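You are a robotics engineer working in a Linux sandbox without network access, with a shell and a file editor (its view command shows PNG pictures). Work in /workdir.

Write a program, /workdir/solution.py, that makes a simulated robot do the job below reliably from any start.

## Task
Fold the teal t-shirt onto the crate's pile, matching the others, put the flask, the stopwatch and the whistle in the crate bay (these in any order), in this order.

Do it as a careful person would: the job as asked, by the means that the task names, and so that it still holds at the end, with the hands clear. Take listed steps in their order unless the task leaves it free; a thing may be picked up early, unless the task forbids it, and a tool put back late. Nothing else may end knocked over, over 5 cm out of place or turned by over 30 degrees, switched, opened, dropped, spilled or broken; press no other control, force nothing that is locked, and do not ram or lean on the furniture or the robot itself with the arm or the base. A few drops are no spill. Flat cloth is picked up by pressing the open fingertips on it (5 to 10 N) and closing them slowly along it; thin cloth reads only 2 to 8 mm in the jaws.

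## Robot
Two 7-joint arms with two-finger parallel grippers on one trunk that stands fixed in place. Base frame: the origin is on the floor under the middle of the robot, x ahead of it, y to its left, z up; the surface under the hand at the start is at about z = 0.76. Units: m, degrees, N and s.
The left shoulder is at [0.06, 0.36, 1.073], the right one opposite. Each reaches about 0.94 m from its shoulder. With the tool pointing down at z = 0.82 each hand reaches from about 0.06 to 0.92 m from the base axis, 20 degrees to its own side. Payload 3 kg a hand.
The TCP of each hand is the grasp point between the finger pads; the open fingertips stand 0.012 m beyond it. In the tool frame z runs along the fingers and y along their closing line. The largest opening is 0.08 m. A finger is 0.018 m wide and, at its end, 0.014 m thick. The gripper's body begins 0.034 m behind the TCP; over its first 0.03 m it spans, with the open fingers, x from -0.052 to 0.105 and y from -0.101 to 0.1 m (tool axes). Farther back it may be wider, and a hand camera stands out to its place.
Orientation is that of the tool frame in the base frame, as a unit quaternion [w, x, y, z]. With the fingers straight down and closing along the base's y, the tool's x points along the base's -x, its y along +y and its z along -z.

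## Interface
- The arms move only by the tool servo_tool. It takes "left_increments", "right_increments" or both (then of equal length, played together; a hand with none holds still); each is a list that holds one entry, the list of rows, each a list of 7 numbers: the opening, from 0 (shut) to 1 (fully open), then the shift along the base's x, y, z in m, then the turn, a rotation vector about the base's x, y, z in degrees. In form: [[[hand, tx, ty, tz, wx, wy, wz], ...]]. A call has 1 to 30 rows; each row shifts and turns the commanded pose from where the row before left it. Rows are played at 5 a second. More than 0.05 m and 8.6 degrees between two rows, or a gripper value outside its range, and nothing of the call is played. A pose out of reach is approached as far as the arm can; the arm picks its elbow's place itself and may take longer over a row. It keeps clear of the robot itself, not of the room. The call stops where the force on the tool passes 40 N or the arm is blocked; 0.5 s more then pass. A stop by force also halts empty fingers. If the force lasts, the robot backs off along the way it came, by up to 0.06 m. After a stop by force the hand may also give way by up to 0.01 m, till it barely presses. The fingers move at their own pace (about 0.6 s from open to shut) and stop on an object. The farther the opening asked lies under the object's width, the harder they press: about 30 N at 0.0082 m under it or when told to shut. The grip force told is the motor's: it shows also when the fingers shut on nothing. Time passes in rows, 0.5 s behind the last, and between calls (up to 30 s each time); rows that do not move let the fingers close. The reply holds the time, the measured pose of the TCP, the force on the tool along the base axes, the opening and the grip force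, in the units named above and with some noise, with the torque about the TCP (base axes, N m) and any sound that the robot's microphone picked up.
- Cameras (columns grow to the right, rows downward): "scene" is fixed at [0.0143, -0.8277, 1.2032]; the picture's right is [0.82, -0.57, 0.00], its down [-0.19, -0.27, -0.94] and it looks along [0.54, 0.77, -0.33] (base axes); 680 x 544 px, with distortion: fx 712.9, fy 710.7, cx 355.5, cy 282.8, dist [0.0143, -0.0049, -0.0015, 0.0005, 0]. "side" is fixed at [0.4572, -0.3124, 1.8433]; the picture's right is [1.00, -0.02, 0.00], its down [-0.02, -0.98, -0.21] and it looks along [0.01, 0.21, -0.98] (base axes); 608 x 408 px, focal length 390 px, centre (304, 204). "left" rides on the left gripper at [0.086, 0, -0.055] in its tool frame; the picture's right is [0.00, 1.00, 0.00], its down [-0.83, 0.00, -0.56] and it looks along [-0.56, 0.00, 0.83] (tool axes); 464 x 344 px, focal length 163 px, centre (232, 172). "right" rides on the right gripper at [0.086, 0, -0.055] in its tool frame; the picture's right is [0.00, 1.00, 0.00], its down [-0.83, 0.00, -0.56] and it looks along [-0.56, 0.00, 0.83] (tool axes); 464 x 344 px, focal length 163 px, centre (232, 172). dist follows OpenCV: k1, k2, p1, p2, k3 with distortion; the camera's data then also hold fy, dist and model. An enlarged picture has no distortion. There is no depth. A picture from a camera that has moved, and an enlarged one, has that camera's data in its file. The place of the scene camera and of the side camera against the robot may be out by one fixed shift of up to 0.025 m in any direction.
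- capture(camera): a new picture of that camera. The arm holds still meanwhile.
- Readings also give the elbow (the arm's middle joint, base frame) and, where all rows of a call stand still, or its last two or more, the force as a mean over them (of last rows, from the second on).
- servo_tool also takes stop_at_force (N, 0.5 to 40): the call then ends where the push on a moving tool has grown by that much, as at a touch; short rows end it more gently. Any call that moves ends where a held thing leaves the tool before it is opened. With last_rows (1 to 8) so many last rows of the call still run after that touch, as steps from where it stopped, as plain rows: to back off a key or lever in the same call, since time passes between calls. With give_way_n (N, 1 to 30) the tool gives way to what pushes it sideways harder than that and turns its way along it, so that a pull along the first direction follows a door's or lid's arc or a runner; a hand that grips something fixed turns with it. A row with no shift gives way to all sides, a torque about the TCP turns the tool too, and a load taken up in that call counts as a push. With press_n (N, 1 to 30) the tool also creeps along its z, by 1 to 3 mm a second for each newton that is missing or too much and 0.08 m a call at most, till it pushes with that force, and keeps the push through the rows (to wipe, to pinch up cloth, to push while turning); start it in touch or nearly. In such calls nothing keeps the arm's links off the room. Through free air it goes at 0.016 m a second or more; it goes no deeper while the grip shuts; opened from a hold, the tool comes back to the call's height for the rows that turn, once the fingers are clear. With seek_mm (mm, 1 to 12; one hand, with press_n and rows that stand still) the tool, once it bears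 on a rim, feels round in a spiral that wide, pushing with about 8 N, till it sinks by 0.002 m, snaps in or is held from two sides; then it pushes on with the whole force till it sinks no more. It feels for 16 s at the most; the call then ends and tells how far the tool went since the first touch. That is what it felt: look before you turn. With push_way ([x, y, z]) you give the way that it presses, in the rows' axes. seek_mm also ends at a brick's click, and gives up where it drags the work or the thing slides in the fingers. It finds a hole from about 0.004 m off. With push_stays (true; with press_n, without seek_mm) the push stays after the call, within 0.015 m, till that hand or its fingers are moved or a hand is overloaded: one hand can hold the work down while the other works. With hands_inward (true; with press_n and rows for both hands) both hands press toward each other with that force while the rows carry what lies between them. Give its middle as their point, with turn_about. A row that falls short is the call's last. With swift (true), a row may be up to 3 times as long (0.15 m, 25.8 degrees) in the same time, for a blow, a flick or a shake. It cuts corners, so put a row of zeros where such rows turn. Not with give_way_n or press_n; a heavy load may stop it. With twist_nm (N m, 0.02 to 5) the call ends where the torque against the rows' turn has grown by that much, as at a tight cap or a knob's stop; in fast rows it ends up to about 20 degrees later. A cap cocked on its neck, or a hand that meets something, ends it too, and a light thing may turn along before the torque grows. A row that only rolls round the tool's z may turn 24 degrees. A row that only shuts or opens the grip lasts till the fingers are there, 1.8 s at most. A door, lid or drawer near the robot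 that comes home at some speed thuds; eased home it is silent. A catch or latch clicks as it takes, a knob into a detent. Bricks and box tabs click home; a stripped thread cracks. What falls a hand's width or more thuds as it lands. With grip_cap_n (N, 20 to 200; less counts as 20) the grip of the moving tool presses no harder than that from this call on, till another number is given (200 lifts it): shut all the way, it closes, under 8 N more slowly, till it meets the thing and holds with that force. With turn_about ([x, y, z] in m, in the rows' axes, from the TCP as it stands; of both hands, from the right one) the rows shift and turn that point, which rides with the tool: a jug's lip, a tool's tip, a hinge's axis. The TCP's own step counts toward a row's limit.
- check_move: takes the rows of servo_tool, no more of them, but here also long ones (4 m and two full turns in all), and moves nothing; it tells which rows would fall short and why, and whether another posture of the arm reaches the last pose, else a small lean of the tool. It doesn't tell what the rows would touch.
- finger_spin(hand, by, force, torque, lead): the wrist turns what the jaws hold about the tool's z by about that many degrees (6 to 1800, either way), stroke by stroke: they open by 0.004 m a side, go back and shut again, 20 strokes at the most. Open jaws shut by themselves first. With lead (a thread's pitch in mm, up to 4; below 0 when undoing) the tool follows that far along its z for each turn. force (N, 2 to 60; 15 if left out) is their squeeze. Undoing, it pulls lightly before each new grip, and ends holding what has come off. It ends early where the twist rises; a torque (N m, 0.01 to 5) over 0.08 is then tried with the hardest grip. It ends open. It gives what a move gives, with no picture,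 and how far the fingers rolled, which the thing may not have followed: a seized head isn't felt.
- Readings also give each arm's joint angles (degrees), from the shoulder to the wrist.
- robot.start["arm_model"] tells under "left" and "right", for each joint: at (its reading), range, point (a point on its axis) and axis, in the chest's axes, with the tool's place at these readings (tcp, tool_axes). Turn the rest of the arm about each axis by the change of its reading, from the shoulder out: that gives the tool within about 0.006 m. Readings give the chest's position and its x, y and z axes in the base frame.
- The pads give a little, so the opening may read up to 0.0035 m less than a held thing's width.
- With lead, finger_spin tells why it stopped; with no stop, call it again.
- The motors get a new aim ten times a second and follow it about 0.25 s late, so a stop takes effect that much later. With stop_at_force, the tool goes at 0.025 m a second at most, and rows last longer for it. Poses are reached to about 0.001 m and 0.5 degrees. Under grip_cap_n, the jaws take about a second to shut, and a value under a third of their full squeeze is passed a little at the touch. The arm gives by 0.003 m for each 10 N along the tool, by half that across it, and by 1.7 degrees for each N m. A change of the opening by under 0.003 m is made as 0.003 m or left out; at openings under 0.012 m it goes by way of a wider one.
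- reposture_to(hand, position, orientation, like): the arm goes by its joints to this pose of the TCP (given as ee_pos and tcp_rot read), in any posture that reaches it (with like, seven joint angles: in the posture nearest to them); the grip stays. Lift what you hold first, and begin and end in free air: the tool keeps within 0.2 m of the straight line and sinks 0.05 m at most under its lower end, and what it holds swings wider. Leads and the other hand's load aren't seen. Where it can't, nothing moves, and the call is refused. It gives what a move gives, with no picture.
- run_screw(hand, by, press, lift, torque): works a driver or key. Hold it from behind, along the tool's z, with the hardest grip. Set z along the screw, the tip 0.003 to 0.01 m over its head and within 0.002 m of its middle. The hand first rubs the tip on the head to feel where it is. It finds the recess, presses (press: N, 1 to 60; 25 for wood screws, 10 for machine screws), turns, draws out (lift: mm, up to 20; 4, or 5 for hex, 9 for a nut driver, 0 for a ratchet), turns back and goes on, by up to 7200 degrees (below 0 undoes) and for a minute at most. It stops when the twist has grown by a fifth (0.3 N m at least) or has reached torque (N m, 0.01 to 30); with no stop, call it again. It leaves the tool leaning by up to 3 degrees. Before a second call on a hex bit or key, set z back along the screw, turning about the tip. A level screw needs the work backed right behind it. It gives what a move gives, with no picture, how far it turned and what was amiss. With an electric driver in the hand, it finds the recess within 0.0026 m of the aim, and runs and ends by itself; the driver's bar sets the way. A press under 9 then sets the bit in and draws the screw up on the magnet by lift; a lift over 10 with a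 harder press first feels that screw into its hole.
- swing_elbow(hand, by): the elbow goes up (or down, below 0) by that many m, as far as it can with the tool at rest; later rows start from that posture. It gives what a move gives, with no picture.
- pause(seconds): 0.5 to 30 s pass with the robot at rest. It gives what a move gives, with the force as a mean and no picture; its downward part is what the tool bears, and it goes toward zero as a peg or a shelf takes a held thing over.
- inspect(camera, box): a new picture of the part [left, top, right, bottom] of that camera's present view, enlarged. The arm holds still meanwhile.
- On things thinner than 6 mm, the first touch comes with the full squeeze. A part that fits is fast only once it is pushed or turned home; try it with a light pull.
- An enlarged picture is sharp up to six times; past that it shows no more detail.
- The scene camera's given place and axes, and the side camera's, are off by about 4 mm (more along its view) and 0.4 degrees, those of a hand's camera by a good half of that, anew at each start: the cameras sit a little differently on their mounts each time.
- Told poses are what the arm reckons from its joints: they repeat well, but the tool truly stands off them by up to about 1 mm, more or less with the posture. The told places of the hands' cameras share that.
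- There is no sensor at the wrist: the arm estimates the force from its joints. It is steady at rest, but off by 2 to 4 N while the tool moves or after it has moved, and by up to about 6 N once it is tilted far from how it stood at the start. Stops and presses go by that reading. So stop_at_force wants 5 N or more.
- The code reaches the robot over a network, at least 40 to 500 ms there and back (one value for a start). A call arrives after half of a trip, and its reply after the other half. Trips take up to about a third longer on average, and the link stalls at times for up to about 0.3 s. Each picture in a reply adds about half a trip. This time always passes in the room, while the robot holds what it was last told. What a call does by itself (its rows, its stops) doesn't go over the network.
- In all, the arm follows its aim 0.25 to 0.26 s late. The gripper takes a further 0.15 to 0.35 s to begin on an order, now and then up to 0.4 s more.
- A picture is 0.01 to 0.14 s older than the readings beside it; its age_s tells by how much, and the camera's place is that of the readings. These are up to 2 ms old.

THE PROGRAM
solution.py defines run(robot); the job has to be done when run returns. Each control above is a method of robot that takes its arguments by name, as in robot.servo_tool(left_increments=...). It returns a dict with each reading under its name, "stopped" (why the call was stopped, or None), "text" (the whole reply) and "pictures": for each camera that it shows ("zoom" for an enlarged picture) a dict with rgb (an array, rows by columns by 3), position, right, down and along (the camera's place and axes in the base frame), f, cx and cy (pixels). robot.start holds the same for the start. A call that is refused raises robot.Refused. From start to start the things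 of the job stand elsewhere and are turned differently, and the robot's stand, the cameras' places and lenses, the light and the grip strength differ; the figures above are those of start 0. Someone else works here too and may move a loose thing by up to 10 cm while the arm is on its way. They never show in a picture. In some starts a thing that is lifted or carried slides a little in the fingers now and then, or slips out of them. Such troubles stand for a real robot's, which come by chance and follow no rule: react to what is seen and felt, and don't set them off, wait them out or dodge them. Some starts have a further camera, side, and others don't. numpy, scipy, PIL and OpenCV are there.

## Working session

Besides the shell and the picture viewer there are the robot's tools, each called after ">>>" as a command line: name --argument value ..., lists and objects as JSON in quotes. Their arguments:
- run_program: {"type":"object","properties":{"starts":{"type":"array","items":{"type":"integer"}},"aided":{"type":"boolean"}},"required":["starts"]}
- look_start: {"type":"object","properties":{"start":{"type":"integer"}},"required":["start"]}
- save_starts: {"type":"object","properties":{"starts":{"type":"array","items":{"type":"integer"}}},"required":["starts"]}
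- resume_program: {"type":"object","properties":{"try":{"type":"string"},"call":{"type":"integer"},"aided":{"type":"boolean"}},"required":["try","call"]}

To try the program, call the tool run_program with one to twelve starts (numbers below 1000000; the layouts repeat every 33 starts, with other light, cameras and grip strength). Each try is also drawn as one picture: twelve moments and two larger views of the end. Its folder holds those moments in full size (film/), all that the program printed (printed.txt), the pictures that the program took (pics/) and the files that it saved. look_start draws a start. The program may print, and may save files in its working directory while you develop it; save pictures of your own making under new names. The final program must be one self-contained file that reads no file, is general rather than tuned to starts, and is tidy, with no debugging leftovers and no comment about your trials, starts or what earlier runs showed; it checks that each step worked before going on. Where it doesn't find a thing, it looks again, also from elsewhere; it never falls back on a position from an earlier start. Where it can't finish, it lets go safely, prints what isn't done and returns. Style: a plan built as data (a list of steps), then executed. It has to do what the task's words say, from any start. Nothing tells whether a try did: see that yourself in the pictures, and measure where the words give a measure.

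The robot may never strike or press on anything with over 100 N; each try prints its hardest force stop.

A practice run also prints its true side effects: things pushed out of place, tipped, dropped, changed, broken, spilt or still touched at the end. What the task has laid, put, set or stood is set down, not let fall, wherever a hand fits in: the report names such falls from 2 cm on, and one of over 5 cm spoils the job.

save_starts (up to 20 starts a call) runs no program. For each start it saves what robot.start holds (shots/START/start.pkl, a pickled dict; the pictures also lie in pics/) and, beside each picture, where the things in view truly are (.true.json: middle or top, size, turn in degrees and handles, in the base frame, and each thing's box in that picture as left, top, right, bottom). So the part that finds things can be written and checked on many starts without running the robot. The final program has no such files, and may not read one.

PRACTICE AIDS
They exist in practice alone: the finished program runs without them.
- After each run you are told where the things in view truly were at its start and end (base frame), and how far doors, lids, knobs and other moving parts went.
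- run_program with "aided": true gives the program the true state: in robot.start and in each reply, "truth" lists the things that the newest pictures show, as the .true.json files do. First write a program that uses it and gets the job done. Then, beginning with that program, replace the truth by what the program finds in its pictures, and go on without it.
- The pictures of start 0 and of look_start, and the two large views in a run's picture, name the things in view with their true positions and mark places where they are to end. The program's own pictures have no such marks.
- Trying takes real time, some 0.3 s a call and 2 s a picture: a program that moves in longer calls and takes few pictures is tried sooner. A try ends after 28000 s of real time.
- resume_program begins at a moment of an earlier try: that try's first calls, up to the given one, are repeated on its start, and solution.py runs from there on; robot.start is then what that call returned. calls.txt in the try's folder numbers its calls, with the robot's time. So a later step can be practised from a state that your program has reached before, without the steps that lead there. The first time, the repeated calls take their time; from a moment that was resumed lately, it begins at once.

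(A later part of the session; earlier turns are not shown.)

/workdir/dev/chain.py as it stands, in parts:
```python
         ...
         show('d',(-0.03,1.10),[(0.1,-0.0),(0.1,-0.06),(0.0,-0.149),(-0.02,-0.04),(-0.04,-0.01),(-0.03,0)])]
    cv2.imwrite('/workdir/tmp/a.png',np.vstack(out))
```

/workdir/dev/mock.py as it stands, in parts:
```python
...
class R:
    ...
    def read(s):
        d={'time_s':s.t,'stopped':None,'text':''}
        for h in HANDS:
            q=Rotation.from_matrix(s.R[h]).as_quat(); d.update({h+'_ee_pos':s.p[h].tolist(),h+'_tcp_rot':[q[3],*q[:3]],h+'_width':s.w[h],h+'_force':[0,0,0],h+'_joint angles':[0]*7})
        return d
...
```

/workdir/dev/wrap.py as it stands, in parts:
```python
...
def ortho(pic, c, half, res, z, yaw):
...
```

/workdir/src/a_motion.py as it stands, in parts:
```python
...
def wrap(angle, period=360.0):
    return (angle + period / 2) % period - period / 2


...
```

```bash
cd /workdir && cat dev/mock.py; cat dev/f4.py; sed -n 1,400p src/b_vision.py
```

```text
import sys,os,glob,pickle
os.makedirs('/workdir/tmp/m_start21',exist_ok=True); os.chdir('/workdir/tmp/m_start21')
exec(open('/workdir/solution.py').read())
class R:
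    class Refused(Exception): pass
    def __init__(s):
        s.p={'left':np.array([.54,.25,1.1]),'right':np.array([.52,-.19,1.13])}; s.R={h:DOWN.copy() for h in HANDS}; s.w={h:.08 for h in HANDS}; s.t=0; s.start=s.read()
    def read(s):
        d={'time_s':s.t,'stopped':None,'text':''}
        for h in HANDS:
            q=Rotation.from_matrix(s.R[h]).as_quat(); d.update({h+'_ee_pos':s.p[h].tolist(),h+'_tcp_rot':[q[3],*q[:3]],h+'_width':s.w[h],h+'_force':[0,0,0],h+'_joint angles':[0]*7})
        return d
    def servo_tool(s,**k):
        n=set()
        for h in HANDS:
            for r in k.get(h+'_increments',[[]])[0]:
                assert np.linalg.norm(r[1:4])<=.05 and np.linalg.norm(r[4:])<=8.6 and 0<=r[0]<=1
                s.p[h]=s.p[h]+r[1:4]; s.R[h]=Rotation.from_rotvec(r[4:],degrees=True).as_matrix()@s.R[h]; s.w[h]=max(r[0]*.08,.004)
            if h+'_increments' in k: n.add(len(k[h+'_increments'][0]))
        assert len(n)==1 and max(n)<=30, n
        s.t+=max(n)*.2+.6; return s.read()
    def capture(s,camera): return {'pictures':{camera:s.pic}}
r=R(); j=Job(r); j.bay=Frame((.736,.26),0); j.edge=j.bay.moved(-.185,0)
P=lambda t: pickle.load(open(glob.glob('/workdir/runs/009_start21/*_%s.pkl'%t)[0],'rb'))['pic']
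seq=[pickle.load(open('/workdir/runs/004_start1/05_right.pkl','rb'))['pic']]*2+[P(t) for t in 'c1 c2 hems sleeves sleeves sleeves sleeves hitch halved shifted shifted shifted'.split()]
def picture(self,h):
    r.pic=seq.pop(0) if len(seq)>1 else seq[0]; return View(r.pic)
Job.picture=picture; Job.find_bay=lambda s: log('bay',s.bay.origin,s.bay.yaw)
_f=Job.follow
def follow(s,legs,**o):
    for l in legs:
        for h in HANDS:
            if h in l and slack(h,l[h])<0: log('   SHORT',h,r3(l[h]),round(slack(h,l[h]),3))
    return _f(s,legs,**o)
Job.follow=follow
Job.survey=lambda s:None
for s in PLAN[1:8]: s.action(j)
def spread(self):
    if self.folding_place()[1] < 0.2: raise Trouble('reach')
    for attempt in range(2):
        if (self.spread_front_up(attempt == 0) or attempt) and self.spread_front_down(): return
    raise Trouble('not flat')
Job.spread = spread
PLAN = [s if s.action.__name__ == '<lambda>' else s._replace(action=getattr(Job, s.action.__name__)) for s in PLAN]


class Frame:
    """A frame on the table: x leads away from the robot's side, y to the left."""

    def __init__(self, origin, yaw):
        self.origin, self.yaw = np.array(origin[:2], float), float(yaw)
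        self.x, self.y = direction(yaw), direction(yaw + 90)

    def world(self, x, y):
        return self.origin + np.multiply.outer(x, self.x) + np.multiply.outer(y, self.y)

    def local(self, xy):
        d = np.asarray(xy, float)[..., :2] - self.origin
        return np.stack([d @ self.x, d @ self.y], -1)

    def moved(self, x, y, turn=0.0):
        return Frame(self.world(x, y), self.yaw + turn)


class View:
    """A picture of a hand camera, taken with the fingers open."""

    def __init__(self, picture, edge=None, wood=None):
        self.camera, self.edge = picture, edge
        self.rgb = cv2.GaussianBlur(picture['rgb'].astype(np.float32), (0, 0), 0.6) + 1.0
        rows, columns = np.indices(self.rgb.shape[:2]) + 0.5
        across, down = (columns - picture['cx']) / picture['f'], (rows - picture['cy']) / picture['f']
        self.clear = (down < 0.24) | ((abs(across) < 0.33) & (down < 0.8))
        self.light = np.log(self.rgb.mean(-1))
        self.channels = r, g, b = np.moveaxis(self.rgb, -1, 0)
        woody = self.clear & (r > 1.1 * b) & (g > 0.75 * r) & (g < 1.05 * r) & (r >= np.median(r))
        self.wood = np.median(self.rgb[woody if woody.any() else self.clear], 0) if wood is None else wood

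    def pixel(self, xy, z):
        c = self.camera
        d = np.concatenate([xy, np.broadcast_to(z, xy.shape[:-1])[..., None]], -1) - c['position']
        depth = np.maximum(d @ c['along'], 1e-3)
        return np.stack([c['cx'] + c['f'] * (d @ c['right']) / depth, c['cy'] + c['f'] * (d @ c['down']) / depth], -1) - 0.5

    def sample(self, image, xy, z, outside=0.0):
        """The image's values at these points of the level z."""
        at = self.pixel(xy, z)
        return ndimage.map_coordinates(image.astype(np.float32), [at[..., 1], at[..., 0]], order=1, cval=outside)

    def teal(self):
        r, g, b = self.channels
        return ((g + b) / 2 - r > 0.08 * (g + b) + 3) & (b < 1.3 * g + 4) & (b > 0.7 * g) & self.clear

    def orange(self):
        r, g, b = self.channels
        return (r / g > 1.5 * self.wood[0] / self.wood[1]) & (r > 2.2 * b) & (r > 0.3 * self.wood[0]) & self.clear

    def yellow(self, most_blue):
        r, g, b = self.channels / self.wood[:, None, None]
        return (g > 0.7 * r) & (g < 1.1 * r) & (b < most_blue * g) & (g > 0.5) & self.clear

    def white(self, least_blue, over_red=1.15):
        r, _, b = self.channels / self.wood[:, None, None]
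        return (b > least_blue) & (b > over_red * r) & self.clear

    def patches(self, mask, z, centre, radius, cell=0.002, least=2):
        """The patches of a mask on the level z over the table near a place, largest first, each as an array of points."""
        steps = np.arange(-radius, radius, cell)
        grid = centre + np.stack(np.meshgrid(steps, steps, indexing='ij'), -1)
        level = ndimage.binary_fill_holes(self.sample(mask, grid, z) > 0.5)
        labels, count = ndimage.label(ndimage.binary_opening(level, iterations=least))
        patches = sorted((grid[labels == k + 1] for k in range(count)), key=len, reverse=True)
        return [p for p in patches if not self.edge or self.edge.local(p.mean(0))[0] > -0.01]


def rectangle(points):
    """Frame at the middle of the smallest rectangle round the points, and that rectangle's sides."""
    centre, sides, angle = cv2.minAreaRect(points.astype(np.float32))
    return Frame(centre, angle), np.array(sides)


def rim_score(view, frame, shifts):
    """How well the crate's light rim shows if its bay lies at the frame, moved by each of the shifts."""
    near, far, side = -0.053, 0.341, 0.137
    lines = [((near, -side), (near, side), BAY_RIM), ((-near, -side), (-near, side), BAY_RIM), ((far, -side), (far, side), LOW_RIM)]
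    for y in (-side, side):
        lines += [((near, y), (-near, y), BAY_RIM), ((0.08, y), (far, y), LOW_RIM)]
    total = []
    for a, b, z in lines:
        a, b = frame.world(*a), frame.world(*b)
        points = np.linspace(a, b, int(np.linalg.norm(b - a) / 0.012)) + shifts[:, None]
        aside = 0.0055 * direction(heading(b - a) + 90)
        on, left, right = (view.sample(view.light, points + k * aside, z, np.nan) for k in (0, 1, -1))
        total.append(np.nan_to_num(np.clip(on - (left + right) / 2, -0.2, 0.2)))
    return np.concatenate(total, 1).mean(1)


def fit_crate(view, guess):
    """The bay's frame near a guess, and its score."""
    for span, step, turns in ((0.036, 0.004, range(-9, 10, 3)), (0.005, 0.001, np.arange(-2, 2.1, 0.5))):
        steps = np.arange(-span, span + 1e-6, step)
        shifts = np.stack(np.meshgrid(steps, steps), -1).reshape(-1, 2)
        frames = [guess.moved(0.15, 0, turn).moved(-0.15, 0) for turn in turns]
        scores = np.array([rim_score(view, frame, shifts) for frame in frames])
        i, k = np.unravel_index(scores.argmax(), scores.shape)
        guess = Frame(frames[i].origin + shifts[k], frames[i].yaw)
    return guess, scores.max()


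def find_crate(view, centre, radius, known=None):
    """The bay's frame and its score, from the teal patches that could be the pile; None if no rim shows."""
    guesses = [known] if known else []
    for patch in view.patches(view.teal(), PILE_TOP, centre, radius, 0.004)[:4]:
        if 0.03 < len(patch) * 0.004 ** 2 < 0.1:
            frame = rectangle(patch)[0]
            guesses += [frame.moved(0, 0, turn).moved(-PILE_AHEAD, 0) for turn in (0, 90, 180, 270)]
    fits = [fit_crate(view, g) for g in guesses if g.x @ (g.origin - [0.06, 0.0]) > 0]
    best = max(fits, key=lambda fit: fit[1], default=(None, 0.0))
    return (Frame(best[0].origin, wrap(best[0].yaw)), best[1]) if best[1] > 0.075 else None


def find_table_edge(view, bay):
    """A frame on the table's near edge, in front of the bay."""
    along, out, best = np.linspace(-0.4, 0.3, 70), np.arange(-0.34, -0.07, 0.002), (0.0, None)
    for turn in np.arange(-8, 8.1, 0.5):
        frame = bay.moved(0, 0, turn)
        grid = frame.world(*np.meshgrid(out, along, indexing='ij'))
        colours = np.stack([view.sample(np.log(view.rgb[..., k]), grid, TABLE, np.nan) for k in range(3)], -1)
        step = np.percentile(np.nan_to_num(np.linalg.norm(colours[4:] - colours[:-4], axis=-1)), [35, 50, 65], axis=1).mean(0)
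        strong = np.flatnonzero(step > 0.6 * step.max())
        inner = strong[strong > strong.max() - 5]
        if step[inner].max() > best[0]:
            best = step[inner].max(), frame.moved(np.average(out[2:-2][inner], weights=step[inner]), 0)
    return best[1] if best[0] > 0.1 else None


def flask_overlap(view, orange, xy, foot):
    """Share of the orange pixels round an upright flask at xy that its body would explain, and the reverse."""
    ring = direction(np.arange(0, 360, 15)).T
    shapes = [np.concatenate([view.pixel(xy + radius * ring, foot + z) for z in levels])
              for radius, levels in ((0.025, (0.0, 0.108)), (0.021, (0.116, FLASK_HEIGHT)))]
    corner = np.maximum(shapes[0].min(0) - 15, 0).astype(int)
    seen = orange[corner[1]:int(max(shapes[0][:, 1].max(), 0)) + 15, corner[0]:int(max(shapes[0][:, 0].max(), 0)) + 15]
    if not seen.any():
        return 0.0
    drawn = np.zeros(seen.shape, np.uint8)
    for shape, value in zip(shapes, (255, 0)):
        cv2.fillConvexPoly(drawn, cv2.convexHull(np.int32((shape - corner) * 16)), value, cv2.LINE_AA, 4)
    both = (drawn / 255.0)[seen].sum()
    return both / (drawn.sum() / 255.0 + seen.sum() - both)


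def find_flask(view, centre, radius):
    """Place of the upright flask; being round, it has no direction."""
    orange, best = ndimage.binary_closing(view.orange(), iterations=2), (0.42, None)
    for patch in view.patches(orange, BOARD + 0.05, centre, radius + 0.05, least=1)[:4]:
        xy = patch.mean(0)
        for span in (0.03, 0.008, 0.002):
            steps = np.linspace(-span, span, 7)
            score, x, y = max((flask_overlap(view, orange, xy + [x, y], BOARD), x, y) for x in steps for y in steps)
            xy = xy + [x, y]
        if score > best[0]:
            best = score, (xy, None)
    return best[1]


def find_stopwatch(view, centre, radius):
    """Middle of the stopwatch's white face, and the direction of its crown."""
    masks = (view.white(blue) for blue in (1.22, 0.95, 1.4))
    for patch in (p for mask in masks for p in view.patches(mask, BOARD + 0.017, centre, radius + 0.03, 0.001, 4)):
        frame, sides = rectangle(patch)
        if 0.04 < sides.min() and sides.max() < 0.064 and 0.7 < len(patch) * 1e-6 / sides.prod() < 0.9:
            xy, ways = patch.mean(0), direction(np.arange(0, 360, 4)).T
            ring = xy + np.multiply.outer([0.031, 0.033], ways)
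            blue = view.sample(np.log(view.rgb[..., 2] / view.rgb[..., 0]), ring, BOARD + 0.01).mean(0)
            grey = np.maximum(blue - ndimage.median_filter(blue, 15, mode='wrap'), 0) ** 2
            return xy, heading(grey @ ways)
    return None


def find_whistle(view, centre, radius):
    """Middle of the whistle's barrel, and the direction of its mouthpiece."""
    cloth = ndimage.binary_fill_holes(view.teal())
    masks = (view.yellow(blue) for blue in (0.62, 0.56, 0.68, 0.5))
    for patch in (p for mask in masks for p in view.patches(mask, BOARD + 0.013, centre, radius + 0.03, 0.001)):
        frame, sides = rectangle(patch)
        if 0.013 < sides.min() < 0.034 and 0.032 < sides.max() < 0.06 and view.sample(cloth, patch, BOARD).mean() < 0.5:
            crowd = (np.linalg.norm(patch[:, None] - patch, axis=-1) < 0.011).sum(1)
            barrel = patch[crowd >= 0.95 * crowd.max()].mean(0)
            along = np.linalg.svd(patch - patch.mean(0), full_matrices=False)[2][0]
            return barrel, heading(along * np.sign(along @ (frame.origin - barrel)))
    return None


def find_clutter(view, centre):
    """Points, 1 cm apart, of the larger things on the table that are neither wood nor cloth."""
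    mask = view.white(0.6, 1.35) & ~ndimage.binary_dilation(ndimage.binary_fill_holes(view.teal()), iterations=2)
    return np.concatenate([np.zeros((0, 2)), *view.patches(mask, TABLE + 0.015, centre, 0.45, 0.01)])


class Outline:
    """The shirt as seen from above: points in the frame of the table's edge."""

    def __init__(self, points, printed):
        self.points, self.printed = points, printed
        (self.near, self.right), (self.far, self.left) = np.percentile(points, [0.2, 99.8], axis=0)
        self.middle = points.mean(0)

    def sides(self, x, band=0.01):
        """Its left and right edge at x."""
        ys = self.points[abs(self.points[:, 0] - np.clip(x, self.near, self.far)) < band, 1]
        return np.percentile(ys, [99.7, 0.3])

    def ends(self, y, band=0.008):
        """Its near and far edge at y."""
        xs = self.points[abs(self.points[:, 1] - np.clip(y, self.right, self.left)) < band, 0]
        return np.percentile(xs, [0.3, 99.7])

    def tip(self, way, depth=0.004):
        """The middle of its outermost part in a direction."""
        out = self.points @ unit(way)
        return self.points[out > out.max() - depth].mean(0)

    def rim(self, place, way, inset):
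        """Where a line through the place leaves it in a direction, less the inset."""
        line = Frame(place, heading(way))
        along, aside = line.local(self.points).T
        return line.world(np.percentile(along[abs(aside) < max(0.008, abs(aside).min() + 0.003)], 99.7) - inset, 0.0)

    def near_flap(self):
        """A place on the flap that sticks out of a heap towards the robot's left."""
        tip = self.tip((-0.72, 0.69))
        return Frame(tip, heading(self.middle - tip)).world(0.023, 0.014)


def find_shirt(view, edge, bay, centre, z):
    """Outline of the largest teal thing on the table outside the crate; centre is given in the edge's frame."""
    steps = np.arange(-0.42, 0.42, 0.002)
    grid = centre + np.stack(np.meshgrid(steps, steps, indexing='ij'), -1)
    world = edge.world(grid[..., 0], grid[..., 1])
    free = (grid[..., 0] > -0.004) & ((abs(bay.local(world) - [0.144, 0.0]) - [0.2, 0.14]).max(-1) > 0.012)
    teal = (view.sample(view.teal(), world, z) > 0.5) & free
    whole = ndimage.binary_fill_holes(ndimage.binary_closing(teal, iterations=3))
    labels = ndimage.label(ndimage.binary_opening(whole, iterations=2))[0]
    light, green = (view.sample(view.rgb[..., k], world, z) for k in (0, 1))
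    sizes = np.bincount(labels[teal & (green > 1.45 * light)], minlength=2)[1:]
    if sizes.max() * 0.002 ** 2 < 0.008:
        return None
    shirt = labels == sizes.argmax() + 1
    return Outline(grid[shirt], grid[ndimage.binary_erosion(shirt, iterations=6) & (light > 2.5 * np.median(light[shirt]) + 10)])
```

```bash
cd /workdir && sed -i "s/h+'_joint angles':\[0\]\*7/h+'_joint angles':[0,0,0,100,0,60,0]/" dev/mock.py && timeout 500 python3 dev/mock.py 2>&1 | tail -4; grep -c . tmp/m_start21/log.txt; grep SHORT tmp/m_start21/log.txt | head; cat src/[a-g]_*.py > solution.py; python3 -m pyflakes solution.py 2>&1 | head; wc solution.py
```

```text
                        ~~~~~~~~^^^
  File "<string>", line 1226, in g
  File "<string>", line 1041, in fold_in_half
Trouble: the folded shirt has the wrong length
106
    1  33.6    SHORT right [0.881, -0.41, 0.97, 90.0, 7.985, -0.486, 0.7] -0.0
    2  59.6    SHORT right [0.844, -0.031, 0.97, 0.0, 14.755, 6.189, 0.5] -0.001
    3  81.6    SHORT right [0.844, -0.237, 0.97, 0.0, 0.0, 0.0, 0.4] -0.002
python3.13: No module named pyflakes
 1203  7826 62862 solution.py
```

```bash
cd /workdir && grep -E "SEEN|> " tmp/m_start21/log.txt | cut -c1-120 | tail -30; grep -h -A1 "fold_in_half" runs/02[567]*/log.txt | head -0; for d in runs/02[4567]_*; do awk '/> fold_in_half/{f=1} /> draw_crate/{if(f)print FILENAME, last; f=0} /SEEN/{last=$5 $6}' $d/log.txt; done
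```

```text
    0   0.0 > folding_place
    0   0.0 > spread_front_up True
    0   0.0 > take_sleeves True
    1   1.8 SEEN x [0.054, 0.256] y [-0.504, -0.726] sides [[-502, -668], [-504, -706], [-510, -722], [-524, -728], [-57
    1  16.8 SEEN x [0.053, 0.257] y [-0.503, -0.727] sides [[-501, -667], [-503, -707], [-511, -724], [-523, -729], [-58
    1  37.6 SEEN x [0.03, 0.352] y [-0.215, -0.681] sides [[-261, -607], [-261, -607], [-261, -607], [-257, -607], [-215
    1  37.6 > spread_front_down
    1  45.2 > folding_place
    1  55.6 > folding_place
    2  59.6 SEEN x [-0.004, 0.338] y [-0.254, -0.652] sides [[-252, -652], [-278, -620], [-280, -620], [-280, -622], [-2
    2  59.6 > fold_sides
    2  59.6 > fold_over (np.float64(0.29339843750000005), np.float64(-0.2909999999999995)) (np.float64(0.293398437500000
    2  70.6 > fold_over (np.float64(0.29339843750000005), np.float64(-0.6129999999999998)) (np.float64(0.293398437500000
    3  84.0 SEEN x [-0.004, 0.344] y [-0.249, -0.649] sides [[-249, -651], [-299, -588], [-323, -571], [-351, -567], [-3
    3  84.0 > fold_over (0.027, np.float64(-0.26191737142857047)) (0.027, np.float64(-0.43633664000000016))
    3  95.4 > fold_over (0.027, np.float64(-0.6398993714285708)) (0.027, np.float64(-0.43035463999999984))
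    3 109.6 SEEN x [-0.004, 0.342] y [-0.343, -0.571] sides [[-359, -557], [-349, -565], [-343, -568], [-347, -573], [-3
    3 109.6 > tuck
    3 109.6 > fold_in_half
    3 109.6 > hitch
    3 126.2 SEEN x [-0.004, 0.342] y [-0.343, -0.571] sides [[-359, -557], [-349, -565], [-343, -568], [-347, -573], [-3
    3 126.2 > tuck
    3 146.0 SEEN x [-0.004, 0.336] y [-0.347, -0.567] sides [[-361, -555], [-351, -561], [-345, -565], [-349, -569], [-3
runs/024_start111/log.txt [0.199,0.419]
runs/024_start66/log.txt [0.207,0.425]
runs/024_start73/log.txt [0.166,0.41]
runs/024_start81/log.txt [0.183,0.399]
runs/024_start86/log.txt [0.264,0.5]
runs/024_start90/log.txt [0.199,0.41]
runs/025_start43/log.txt [0.125,0.345]
runs/025_start44/log.txt [0.299,0.525]
runs/025_start47/log.txt [0.277,0.507]
runs/025_start56/log.txt [0.221,0.447]
runs/025_start60/log.txt [0.249,0.477]
runs/025_start63/log.txt [0.19,0.42]
runs/026_start42/log.txt [0.282,0.514]
runs/026_start46/log.txt [0.095,0.323]
runs/026_start54/log.txt [0.075,0.307]
runs/026_start64/log.txt [0.276,0.508]
runs/026_start89/log.txt [0.219,0.455]
runs/026_start93/log.txt [0.232,0.448]
runs/027_start106/log.txt [0.174,0.382]
runs/027_start122/log.txt [0.218,0.452]
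runs/027_start126/log.txt [0.237,0.471]
runs/027_start51/log.txt [0.231,0.457]
runs/027_start55/log.txt [0.083,0.319]
runs/027_start65/log.txt [0.284,0.512]
```

>>> run_program --starts '[303,304,305,306,307,308]'

```text
start 303: the program ran to its end; ended at 486 s after 197 calls; force stops 0; side effects: none; picture: runs/029_start303/film.png
truly, at the start (base frame, m): teal t-shirt middle [0.566, -0.286, 0.79], its own corners (two of the hem, then the upper outer ends) [[0.487, -0.273, 0.762], [0.558, -0.316, 0.765], [0.563, -0.373, 0.761], [0.502, -0.203, 0.761]], the middle of its top edge [0.667, -0.301, 0.769], 18% lying open; flask middle [0.467, 0.251, 0.836], turned 83.0 degrees; crate bay top [0.586, 0.31, 0.768], turned -90.0 degrees; stopwatch middle [0.464, 0.341, 0.778], turned 91.0 degrees; whistle middle [0.465, 0.431, 0.778], turned 103.0 degrees; gear board middle [0.465, 0.344, 0.764], turned 91.0 degrees; table box right latch middle [0.577, 0.712, 0.879], turned to 148.0 degrees (shut 0.0, open 150.0); squad crate middle [0.73, 0.31, 0.787], turned -90.0 degrees; folded teal t-shirt middle [0.782, 0.314, 0.799], turned -89.0 degrees; folded teal t-shirt middle [0.78, 0.311, 0.778], turned -91.0 degrees
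truly, at the end (base frame, m): teal t-shirt middle [0.787, 0.31, 0.823], its own corners (two of the hem, then the upper outer ends) [[0.865, 0.31, 0.82], [0.842, 0.224, 0.823], [0.843, 0.301, 0.82], [0.839, 0.319, 0.825]], the middle of its top edge [0.908, 0.309, 0.81], 29% lying open; flask middle [0.596, 0.411, 0.835], turned 97.0 degrees; crate bay top [0.594, 0.309, 0.768], turned -90.0 degrees; stopwatch middle [0.591, 0.282, 0.777], turned 51.0 degrees; whistle middle [0.583, 0.22, 0.777], turned 16.0 degrees; squad crate middle [0.738, 0.308, 0.787], turned -90.0 degrees; gear board middle [0.465, 0.344, 0.764], turned 91.0 degrees; folded teal t-shirt middle [0.79, 0.313, 0.799], turned -90.0 degrees; folded teal t-shirt middle [0.788, 0.31, 0.778], turned -91.0 degrees
truly, parts that move: table box right latch turns from 0 (shut) to 150 (open) degrees: 148 at the start, 148 to 148 on the way, 148 at the end; dial turns from 0 (shut) to 355 (open) degrees: 0 at the start, 0 to 0 on the way, 0 at the end; table box carry handle turns from 0 (shut) to 92 (open) degrees: -0 at the start, -0 to -0 on the way, -0 at the end; kitchen scale tare button slides from 0 (shut) to 2 (open) mm: -0 at the start, -0 to -0 on the way, -0 at the end

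start 304: the program ran to its end; ended at 354 s after 162 calls; force stops 0; side effects: none; picture: runs/029_start304/film.png
truly, at the start (base frame, m): teal t-shirt middle [0.465, -0.539, 0.79], its own corners (two of the hem, then the upper outer ends) [[0.386, -0.528, 0.762], [0.458, -0.569, 0.765], [0.464, -0.626, 0.761], [0.4, -0.457, 0.761]], the middle of its top edge [0.567, -0.552, 0.769], 18% lying open; flask middle [0.41, 0.132, 0.836], turned -99.0 degrees; crate bay top [0.536, 0.06, 0.768], turned -90.0 degrees; stopwatch middle [0.41, 0.042, 0.778], turned -91.0 degrees; whistle middle [0.405, -0.048, 0.778], turned -79.0 degrees; squad crate middle [0.68, 0.06, 0.787], turned -90.0 degrees; folded teal t-shirt middle [0.732, 0.064, 0.799], turned -89.0 degrees; gear board middle [0.409, 0.039, 0.764], turned -91.0 degrees; folded teal t-shirt middle [0.73, 0.061, 0.778], turned -91.0 degrees; table box right latch middle [0.475, 0.477, 0.879], turned to 148.0 degrees (shut 0.0, open 150.0)
truly, at the end (base frame, m): teal t-shirt middle [0.721, 0.059, 0.823], its own corners (two of the hem, then the upper outer ends) [[0.828, 0.094, 0.819], [0.834, 0.026, 0.822], [0.752, -0.054, 0.821], [0.702, 0.141, 0.82]], the middle of its top edge [0.831, 0.076, 0.831], 28% lying open; flask middle [0.531, 0.157, 0.835], turned -65.0 degrees; crate bay top [0.536, 0.06, 0.768], turned -90.0 degrees; stopwatch middle [0.536, 0.023, 0.777], turned -130.0 degrees; whistle middle [0.521, -0.034, 0.777], turned 19.0 degrees; gear board middle [0.409, 0.039, 0.764], turned -91.0 degrees; squad crate middle [0.68, 0.06, 0.787], turned -90.0 degrees; folded teal t-shirt middle [0.732, 0.064, 0.799], turned -89.0 degrees; folded teal t-shirt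 middle [0.73, 0.061, 0.778], turned -91.0 degrees
truly, parts that move: table box right latch turns from 0 (shut) to 150 (open) degrees: 148 at the start, 148 to 148 on the way, 148 at the end; kitchen scale tare button slides from 0 (shut) to 2 (open) mm: -0 at the start, -0 to -0 on the way, -0 at the end; dial turns from 0 (shut) to 355 (open) degrees: 0 at the start, 0 to 0 on the way, 0 at the end; table box carry handle turns from 0 (shut) to 92 (open) degrees: -0 at the start, -0 to -0 on the way, -0 at the end

start 305: the program ran to its end; ended at 436 s after 188 calls; force stops 0; side effects: none; picture: runs/029_start305/film.png
truly, at the start (base frame, m): teal t-shirt middle [0.498, -0.35, 0.79], its own corners (two of the hem, then the upper outer ends) [[0.42, -0.329, 0.762], [0.487, -0.378, 0.765], [0.486, -0.435, 0.761], [0.443, -0.26, 0.761]], the middle of its top edge [0.597, -0.375, 0.769], 18% lying open; flask middle [0.417, 0.323, 0.836], turned -101.0 degrees; crate bay top [0.536, 0.26, 0.768], turned -90.0 degrees; stopwatch middle [0.414, 0.233, 0.778], turned -93.0 degrees; whistle middle [0.406, 0.143, 0.778], turned -81.0 degrees; gear board middle [0.413, 0.23, 0.764], turned -93.0 degrees; squad crate middle [0.68, 0.26, 0.787], turned -90.0 degrees; folded teal t-shirt middle [0.732, 0.264, 0.799], turned -89.0 degrees; folded teal t-shirt middle [0.73, 0.261, 0.778], turned -91.0 degrees
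truly, at the end (base frame, m): teal t-shirt middle [0.721, 0.255, 0.823], its own corners (two of the hem, then the upper outer ends) [[0.843, 0.296, 0.825], [0.831, 0.235, 0.829], [0.737, 0.191, 0.823], [0.734, 0.32, 0.822]], the middle of its top edge [0.832, 0.223, 0.833], 27% lying open; flask middle [0.541, 0.357, 0.835], turned -95.0 degrees; crate bay top [0.543, 0.259, 0.768], turned -90.0 degrees; stopwatch middle [0.545, 0.224, 0.777], turned -128.0 degrees; whistle middle [0.531, 0.166, 0.777], turned 18.0 degrees; squad crate middle [0.687, 0.259, 0.787], turned -90.0 degrees; folded teal t-shirt middle [0.739, 0.264, 0.799], turned -89.0 degrees; gear board middle [0.413, 0.23, 0.764], turned -93.0 degrees; folded teal t-shirt middle [0.737, 0.261, 0.778], turned -91.0 degrees
truly, parts that move: table box right latch turns from 0 (shut) to 150 (open) degrees: 148 at the start, 148 to 148 on the way, 148 at the end; kitchen scale tare button slides from 0 (shut) to 2 (open) mm: -0 at the start, -0 to -0 on the way, -0 at the end; dial turns from 0 (shut) to 355 (open) degrees: 0 at the start, 0 to 0 on the way, 0 at the end; table box carry handle turns from 0 (shut) to 92 (open) degrees: -0 at the start, -0 to -0 on the way, -0 at the end

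start 306: the program ran to its end; ended at 506 s after 209 calls; force stops 0; side effects: none; picture: runs/029_start306/film.png
truly, at the start (base frame, m): teal t-shirt middle [0.432, -0.471, 0.79], its own corners (two of the hem, then the upper outer ends) [[0.354, -0.451, 0.762], [0.421, -0.5, 0.765], [0.421, -0.557, 0.761], [0.377, -0.382, 0.761]], the middle of its top edge [0.532, -0.496, 0.769], 18% lying open; flask middle [0.374, 0.285, 0.836], turned -101.0 degrees; crate bay top [0.487, 0.212, 0.768], turned -91.0 degrees; stopwatch middle [0.371, 0.195, 0.778], turned -93.0 degrees; whistle middle [0.362, 0.106, 0.778], turned -81.0 degrees; squad crate middle [0.631, 0.21, 0.787], turned -91.0 degrees; folded teal t-shirt middle [0.683, 0.214, 0.799], turned -90.0 degrees; folded teal t-shirt middle [0.68, 0.211, 0.778], turned -91.0 degrees; gear board middle [0.369, 0.192, 0.764], turned -93.0 degrees; table box carry handle middle [0.937, -0.29, 0.777], turned to -0.0 degrees (shut 0.0, open 92.0); box lid middle [0.95, -0.29, 0.766], turned -92.0 degrees; table box right latch middle [0.486, 0.596, 0.879], turned to 148.0 degrees (shut 0.0, open 150.0)
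truly, at the end (base frame, m): teal t-shirt middle [0.674, 0.212, 0.824], its own corners (two of the hem, then the upper outer ends) [[0.711, 0.264, 0.831], [0.779, 0.189, 0.826], [0.704, 0.13, 0.821], [0.714, 0.211, 0.816]], the middle of its top edge [0.796, 0.199, 0.822], 28% lying open; flask middle [0.484, 0.311, 0.835], turned -88.0 degrees; crate bay top [0.487, 0.212, 0.768], turned -91.0 degrees; stopwatch middle [0.488, 0.173, 0.777], turned -99.0 degrees; whistle middle [0.472, 0.116, 0.777], turned 14.0 degrees; squad crate middle [0.631, 0.21, 0.787], turned -91.0 degrees; gear board middle [0.369, 0.193, 0.764], turned -93.0 degrees; folded teal t-shirt middle [0.683, 0.214, 0.799], turned -90.0 degrees; folded teal t-shirt middle [0.68, 0.211, 0.778], turned -91.0 degrees
truly, parts that move: table box carry handle turns from 0 (shut) to 92 (open) degrees: -0 at the start, -0 to -0 on the way, -0 at the end; table box right latch turns from 0 (shut) to 150 (open) degrees: 148 at the start, 148 to 148 on the way, 148 at the end; kitchen scale tare button slides from 0 (shut) to 2 (open) mm: -0 at the start, -0 to -0 on the way, -0 at the end; dial turns from 0 (shut) to 355 (open) degrees: 0 at the start, 0 to 0 on the way, 0 at the end; table box left latch turns from 0 (shut) to 150 (open) degrees: 148 at the start, 148 to 148 on the way, 148 at the end

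start 307: the program ran to its end; ended at 489 s after 198 calls; force stops 0; side effects: none; picture: runs/029_start307/film.png
truly, at the start (base frame, m): teal t-shirt middle [0.628, -0.461, 0.79], its own corners (two of the hem, then the upper outer ends) [[0.549, -0.45, 0.762], [0.62, -0.491, 0.765], [0.626, -0.548, 0.761], [0.563, -0.379, 0.761]], the middle of its top edge [0.729, -0.475, 0.769], 18% lying open; flask middle [0.561, 0.271, 0.836], turned -97.0 degrees; crate bay top [0.687, 0.22, 0.768], turned -90.0 degrees; stopwatch middle [0.564, 0.182, 0.778], turned -89.0 degrees; whistle middle [0.562, 0.092, 0.778], turned -77.0 degrees; gear board middle [0.563, 0.179, 0.764], turned -89.0 degrees; squad crate middle [0.831, 0.221, 0.787], turned -90.0 degrees; folded teal t-shirt middle [0.883, 0.225, 0.799], turned -89.0 degrees; table box right latch middle [0.66, 0.645, 0.879], turned to 148.0 degrees (shut 0.0, open 150.0); folded teal t-shirt middle [0.881, 0.222, 0.778], turned -90.0 degrees
truly, at the end (base frame, m): teal t-shirt middle [0.877, 0.227, 0.825], its own corners (two of the hem, then the upper outer ends) [[0.962, 0.312, 0.836], [0.965, 0.176, 0.821], [0.896, 0.165, 0.818], [0.898, 0.227, 0.814]], the middle of its top edge [0.992, 0.241, 0.817], 27% lying open; flask middle [0.688, 0.318, 0.835], turned -86.0 degrees; crate bay top [0.694, 0.219, 0.768], turned -90.0 degrees; stopwatch middle [0.695, 0.185, 0.777], turned -129.0 degrees; whistle middle [0.678, 0.127, 0.777], turned 17.0 degrees; gear board middle [0.563, 0.173, 0.764], turned -89.0 degrees; squad crate middle [0.838, 0.22, 0.787], turned -90.0 degrees; folded teal t-shirt middle [0.89, 0.225, 0.799], turned -89.0 degrees; folded teal t-shirt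 middle [0.887, 0.222, 0.778], turned -90.0 degrees
truly, parts that move: table box right latch turns from 0 (shut) to 150 (open) degrees: 148 at the start, 148 to 148 on the way, 148 at the end; dial turns from 0 (shut) to 355 (open) degrees: 0 at the start, 0 to 0 on the way, 0 at the end; table box carry handle turns from 0 (shut) to 92 (open) degrees: -0 at the start, -0 to -0 on the way, -0 at the end; kitchen scale tare button slides from 0 (shut) to 2 (open) mm: -0 at the start, -0 to -0 on the way, -0 at the end

start 308: the program ran to its end; ended at 474 s after 185 calls; force stops 0; side effects: none; picture: runs/029_start308/film.png
truly, at the start (base frame, m): teal t-shirt middle [0.375, -0.439, 0.79], its own corners (two of the hem, then the upper outer ends) [[0.295, -0.434, 0.762], [0.37, -0.469, 0.765], [0.38, -0.525, 0.761], [0.304, -0.362, 0.761]], the middle of its top edge [0.477, -0.444, 0.769], 18% lying open; flask middle [0.314, 0.241, 0.836], turned -100.0 degrees; crate bay top [0.436, 0.16, 0.768], turned -90.0 degrees; stopwatch middle [0.311, 0.151, 0.778], turned -92.0 degrees; whistle middle [0.304, 0.062, 0.778], turned -80.0 degrees; folded teal t-shirt middle [0.632, 0.164, 0.799], turned -89.0 degrees; squad crate middle [0.58, 0.16, 0.787], turned -90.0 degrees; folded teal t-shirt middle [0.63, 0.161, 0.778], turned -91.0 degrees; gear board middle [0.31, 0.148, 0.764], turned -92.0 degrees
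truly, at the end (base frame, m): teal t-shirt middle [0.595, -0.278, 0.773], its own corners (two of the hem, then the upper outer ends) [[0.578, -0.477, 0.765], [0.517, -0.443, 0.762], [0.434, -0.207, 0.775], [0.566, -0.232, 0.791]], the middle of its top edge [0.671, -0.11, 0.761], 43% lying open; flask middle [0.433, 0.26, 0.835], turned -76.0 degrees; crate bay top [0.436, 0.16, 0.768], turned -90.0 degrees; stopwatch middle [0.439, 0.123, 0.777], turned -127.0 degrees; whistle middle [0.425, 0.066, 0.777], turned 16.0 degrees; table box right latch middle [0.403, 0.557, 0.879], turned to 148.0 degrees (shut 0.0, open 150.0); storage box middle [0.442, 0.726, 0.84], turned -103.0 degrees; gear board middle [0.31, 0.148, 0.764], turned -92.0 degrees; squad crate middle [0.58, 0.16, 0.787], turned -90.0 degrees; folded teal t-shirt middle [0.632, 0.164, 0.799], turned -89.0 degrees; folded teal t-shirt middle [0.63, 0.161, 0.778], turned -91.0 degrees
truly, parts that move: table box right latch turns from 0 (shut) to 150 (open) degrees: 148 at the start, 148 to 148 on the way, 148 at the end; kitchen scale tare button slides from 0 (shut) to 2 (open) mm: -0 at the start, -0 to -0 on the way, -0 at the end; table box carry handle turns from 0 (shut) to 92 (open) degrees: -0 at the start, -0 to -0 on the way, -0 at the end; dial turns from 0 (shut) to 355 (open) degrees: 0 at the start, 0 to 0 on the way, 0 at the end; table box left latch turns from 0 (shut) to 150 (open) degrees: 148 at the start, 148 to 148 on the way, 148 at the end
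Not done: spread the shirt front down (the shirt does not lie flat).
Not done: fold in its sides (an earlier step failed).
Not done: fold it in half (an earlier step failed).
Not done: draw the crate within reach (an earlier step failed).
Not done: lay the shirt on the pile (an earlier step failed).
Not done: see that it matches the pile (an earlier step failed).
```

```bash
cd /workdir; ls runs/029_start308 runs/029_start308/pics | head -80; cat runs/029_start308/calls.txt | cut -c1-160 | head -30; cat dev/pile.py; cat dev/top.py
```

```text
runs/029_start308:
calls.txt
film
film.png
pics
printed.txt
solution.py

runs/029_start308/pics:
000_left.json
000_left.png
000_right.json
000_right.png
000_scene.json
000_scene.png
000_side.json
000_side.png
002_left.json
002_left.png
003_right.json
003_right.png
006_left.json
006_left.png
010_right.json
010_right.png
021_right.json
021_right.png
042_right.json
042_right.png
045_right.json
045_right.png
063_right.json
063_right.png
074_right.json
074_right.png
078_right.json
078_right.png
092_right.json
092_right.png
096_right.json
096_right.png
109_right.json
109_right.png
121_right.json
121_right.png
126_left.json
126_left.png
130_right.json
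130_right.png
131_zoom.json
131_zoom.png
136_left.json
136_left.png
137_zoom.json
137_zoom.png
150_left.json
150_left.png
154_right.json
154_right.png
155_zoom.json
155_zoom.png
160_left.json
160_left.png
164_right.json
164_right.png
165_zoom.json
165_zoom.png
167_right.json
167_right.png
168_zoom.json
168_zoom.png
184_left.json
184_left.png
189_right.json
189_right.png
190_zoom.json
190_zoom.png
194_left.json
194_left.png
199_right.json
1 2.2 s servo_tool
2 2.6 s capture
3 3.4 s capture
4 6.7 s servo_tool
5 7.2 s capture
6 11.6 s servo_tool
7 13.4 s reposture_to
8 13.9 s capture
9 18.4 s servo_tool
10 20.1 s reposture_to
11 23.4 s servo_tool
12 25.1 s servo_tool
13 27.2 s servo_tool
14 31.2 s servo_tool
15 36.9 s reposture_to
16 37.4 s capture
17 42.7 s servo_tool
18 47.4 s reposture_to
19 49.4 s reposture_to
20 51.4 s servo_tool
21 60.3 s servo_tool
22 62.1 s servo_tool
23 65.4 s servo_tool
24 69.5 s servo_tool
25 73.6 s servo_tool
26 76.5 s servo_tool
27 77.9 s servo_tool
28 81.7 s servo_tool
29 83.8 s reposture_to
30 86.7 s reposture_to
import glob,pickle,os,sys
exec(''.join(open(f).read() for f in sorted(glob.glob('src/[a-g]_*.py'))))
w=open('dev/wrap.py').read(); exec(w[w.index('def ortho'):w.index('def _wrap')])
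ims=[]; Z=0.826; res=0.0008; H=0.17
for r in sorted(sum([glob.glob(f'runs/{a}*') for a in sys.argv[1:]],[])):
    fs=sorted(glob.glob(f'{r}/*_lay_on_pile.pkl')+glob.glob(f'{r}/*_check_pile.pkl'))
    if not fs: continue
    d=pickle.load(open(fs[-1],'rb')); v=View(d['pic']); b=Frame(*d['bay']); fit=find_crate(v,b.world(.196,0),.3,b); b=fit[0] if fit else b
    c=b.moved(.196,.004); P=c.local(v.patches(v.teal(),Z,c.origin,.22)[0]); lo,hi=np.percentile(P,[1,99],axis=0); mn,mx=P.min(0),P.max(0)
    print(r[5:],'x',(np.array([mn[0],lo[0],hi[0],mx[0]])*1000).round().astype(int),'y',(np.array([mn[1],lo[1],hi[1],mx[1]])*1000).round().astype(int),'size',(mx-mn).round(3),'fill %.2f'%(len(P)*4e-6/np.prod(mx-mn)))
    im=ortho(d['pic'],c.origin,H,res,Z,c.yaw); n=im.shape[0]/2
    for m,col in ((0,(0,255,255)),(.025,(0,0,255))): cv2.rectangle(im,(int(n-(.1075+m)/res),int(n-(.122+m)/res)),(int(n+(.1075+m)/res),int(n+(.122+m)/res)),col,1)
    cv2.putText(im,r[5:],(4,16),0,.6,(0,0,255),2); ims.append(im)
k=3 if len(ims)<=6 else 4
while len(ims)%k: ims.append(ims[0]*0)
cv2.imwrite('tmp/a.png',np.vstack([np.hstack(ims[i:i+k]) for i in range(0,len(ims),k)]))
import glob,pickle,sys
exec(''.join(open(f).read() for f in sorted(glob.glob('src/[a-g]_*.py'))))
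w=open('dev/wrap.py').read(); exec(w[w.index('def ortho'):w.index('def _wrap')])
ims=[]; cx,cy,r=map(float,sys.argv[2].split(','))
for n in sys.argv[3:]:
    f=glob.glob(f'runs/{sys.argv[1]}/{int(n):02d}_*.pkl')[0]
    d=pickle.load(open(f,'rb')); e=Frame(*d['edge'])
    im=ortho(d['pic'],e.world(cx,cy),r,r/190,0.77,e.yaw).copy(); im=np.clip(im*(125/np.median(im[im>0])),0,255).astype('u1')
    cv2.putText(im,f.split('/')[-1][:-4],(4,16),0,.55,(0,0,255),2); ims.append(im)
cv2.imwrite('tmp/a.png',np.hstack(ims))
```

View /workdir/runs/029_start308/film.png

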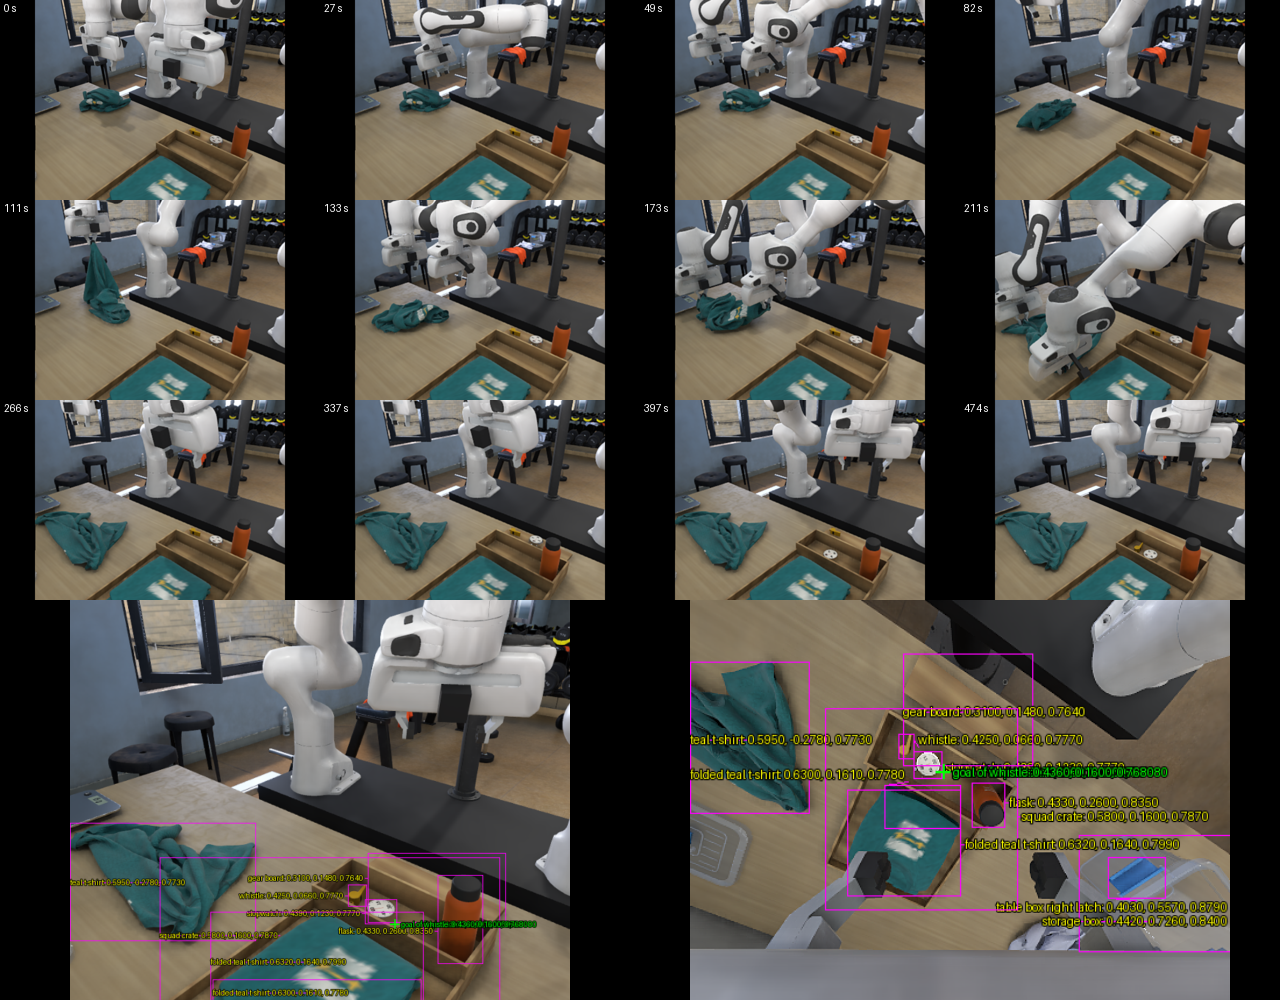

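```bash
cd /workdir && cat runs/029_start308/pics/021_right.json; echo; cat > dev/pics.py <<'E'
import glob,json,sys,os
exec(''.join(open(f).read() for f in sorted(glob.glob('/workdir/src/[a-g]_*.py'))))
w=open('/workdir/dev/wrap.py').read(); exec(w[w.index('def ortho'):w.index('def _wrap')])
def load(f):
    j=json.load(open(f[:-4]+'.json')); rgb=cv2.imread(f)[:,:,::-1].copy()
    g=lambda *k: next(np.array(j[x]) if isinstance(j[x],list) else j[x] for x in k if x in j)
    return dict(rgb=rgb,position=g('position'),right=g('right'),down=g('down'),along=g('along'),f=g('f'),cx=g('cx'),cy=g('cy'))
def handpics(run): return [f for f in sorted(glob.glob(f'{run}/pics/*.png')) if f.endswith(('left.png','right.png')) and '/000_' not in f]
E
sed -n 1,75p runs/029_start308/calls.txt | tr '\n' ';'
```

```text
{"position": [0.3693, -0.4374, 1.2762], "right": [0.1256, 0.9921, -0.005], "down": [0.9436, -0.1179, 0.3094], "along": [0.3063, -0.0435, -0.9509], "f": 163.2, "cx": 232.0, "cy": 172.0, "age_s": 0.042}
1 2.2 s servo_tool;2 2.6 s capture;3 3.4 s capture;4 6.7 s servo_tool;5 7.2 s capture;6 11.6 s servo_tool;7 13.4 s reposture_to;8 13.9 s capture;9 18.4 s servo_tool;10 20.1 s reposture_to;11 23.4 s servo_tool;12 25.1 s servo_tool;13 27.2 s servo_tool;14 31.2 s servo_tool;15 36.9 s reposture_to;16 37.4 s capture;17 42.7 s servo_tool;18 47.4 s reposture_to;19 49.4 s reposture_to;20 51.4 s servo_tool;21 60.3 s servo_tool;22 62.1 s servo_tool;23 65.4 s servo_tool;24 69.5 s servo_tool;25 73.6 s servo_tool;26 76.5 s servo_tool;27 77.9 s servo_tool;28 81.7 s servo_tool;29 83.8 s reposture_to;30 86.7 s reposture_to;31 87.1 s capture;32 88.9 s servo_tool;33 89.3 s capture;34 94.3 s servo_tool;35 96.2 s reposture_to;36 98.4 s servo_tool;37 102.1 s servo_tool;38 104.0 s servo_tool;39 106.7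 s servo_tool;40 111.0 s servo_tool;41 114.9 s servo_tool;42 118.5 s servo_tool;43 119.8 s servo_tool;44 123.6 s servo_tool;45 125.7 s reposture_to;46 126.2 s capture;47 130.6 s servo_tool;48 133.3 s reposture_to;49 136.1 s servo_tool;50 137.8 s servo_tool;51 139.6 s servo_tool;52 144.3 s servo_tool;53 146.4 s reposture_to;54 149.1 s reposture_to;55 149.6 s capture;56 151.5 s servo_tool;57 153.8 s reposture_to;58 154.2 s capture;59 158.7 s servo_tool;60 160.6 s reposture_to;61 162.6 s servo_tool;62 171.2 s servo_tool;63 173.1 s servo_tool;64 178.4 s servo_tool;65 186.5 s servo_tool;66 187.8 s servo_tool;67 191.9 s servo_tool;68 194.0 s reposture_to;69 194.4 s capture;70 196.2 s servo_tool;71 198.2 s reposture_to;72 198.6 s capture;73 202.7 s servo_tool;74 204.3 s reposture_to;75 206.3 s servo_tool;
```

```bash
cd /workdir && cat > dev/seq.py <<'E'
exec(open('/workdir/dev/pics.py').read())
run=glob.glob(f'/workdir/runs/{sys.argv[1]}*')[0]; cx,cy,r=map(float,sys.argv[2].split(',')); lo,hi=map(int,sys.argv[3].split(','))
ims=[]
for f in handpics(run):
    n=int(os.path.basename(f)[:3])
    if lo<=n<=hi:
        im=ortho(load(f),(cx,cy),r,r/160,0.77,0).copy(); im=np.clip(im*(125/np.median(im[im>0])),0,255).astype('u1')
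        cv2.putText(im,os.path.basename(f)[:-4],(4,16),0,.55,(0,0,255),2); ims.append(im)
k=min(4,len(ims))
while len(ims)%k: ims.append(ims[0]*0)
cv2.imwrite('/workdir/tmp/a.png',np.vstack([np.hstack(ims[i:i+k]) for i in range(0,len(ims),k)]))
E
python3 dev/seq.py 029_start308 0.48,-0.35,0.32 10,121
```

```text
(no output)
```

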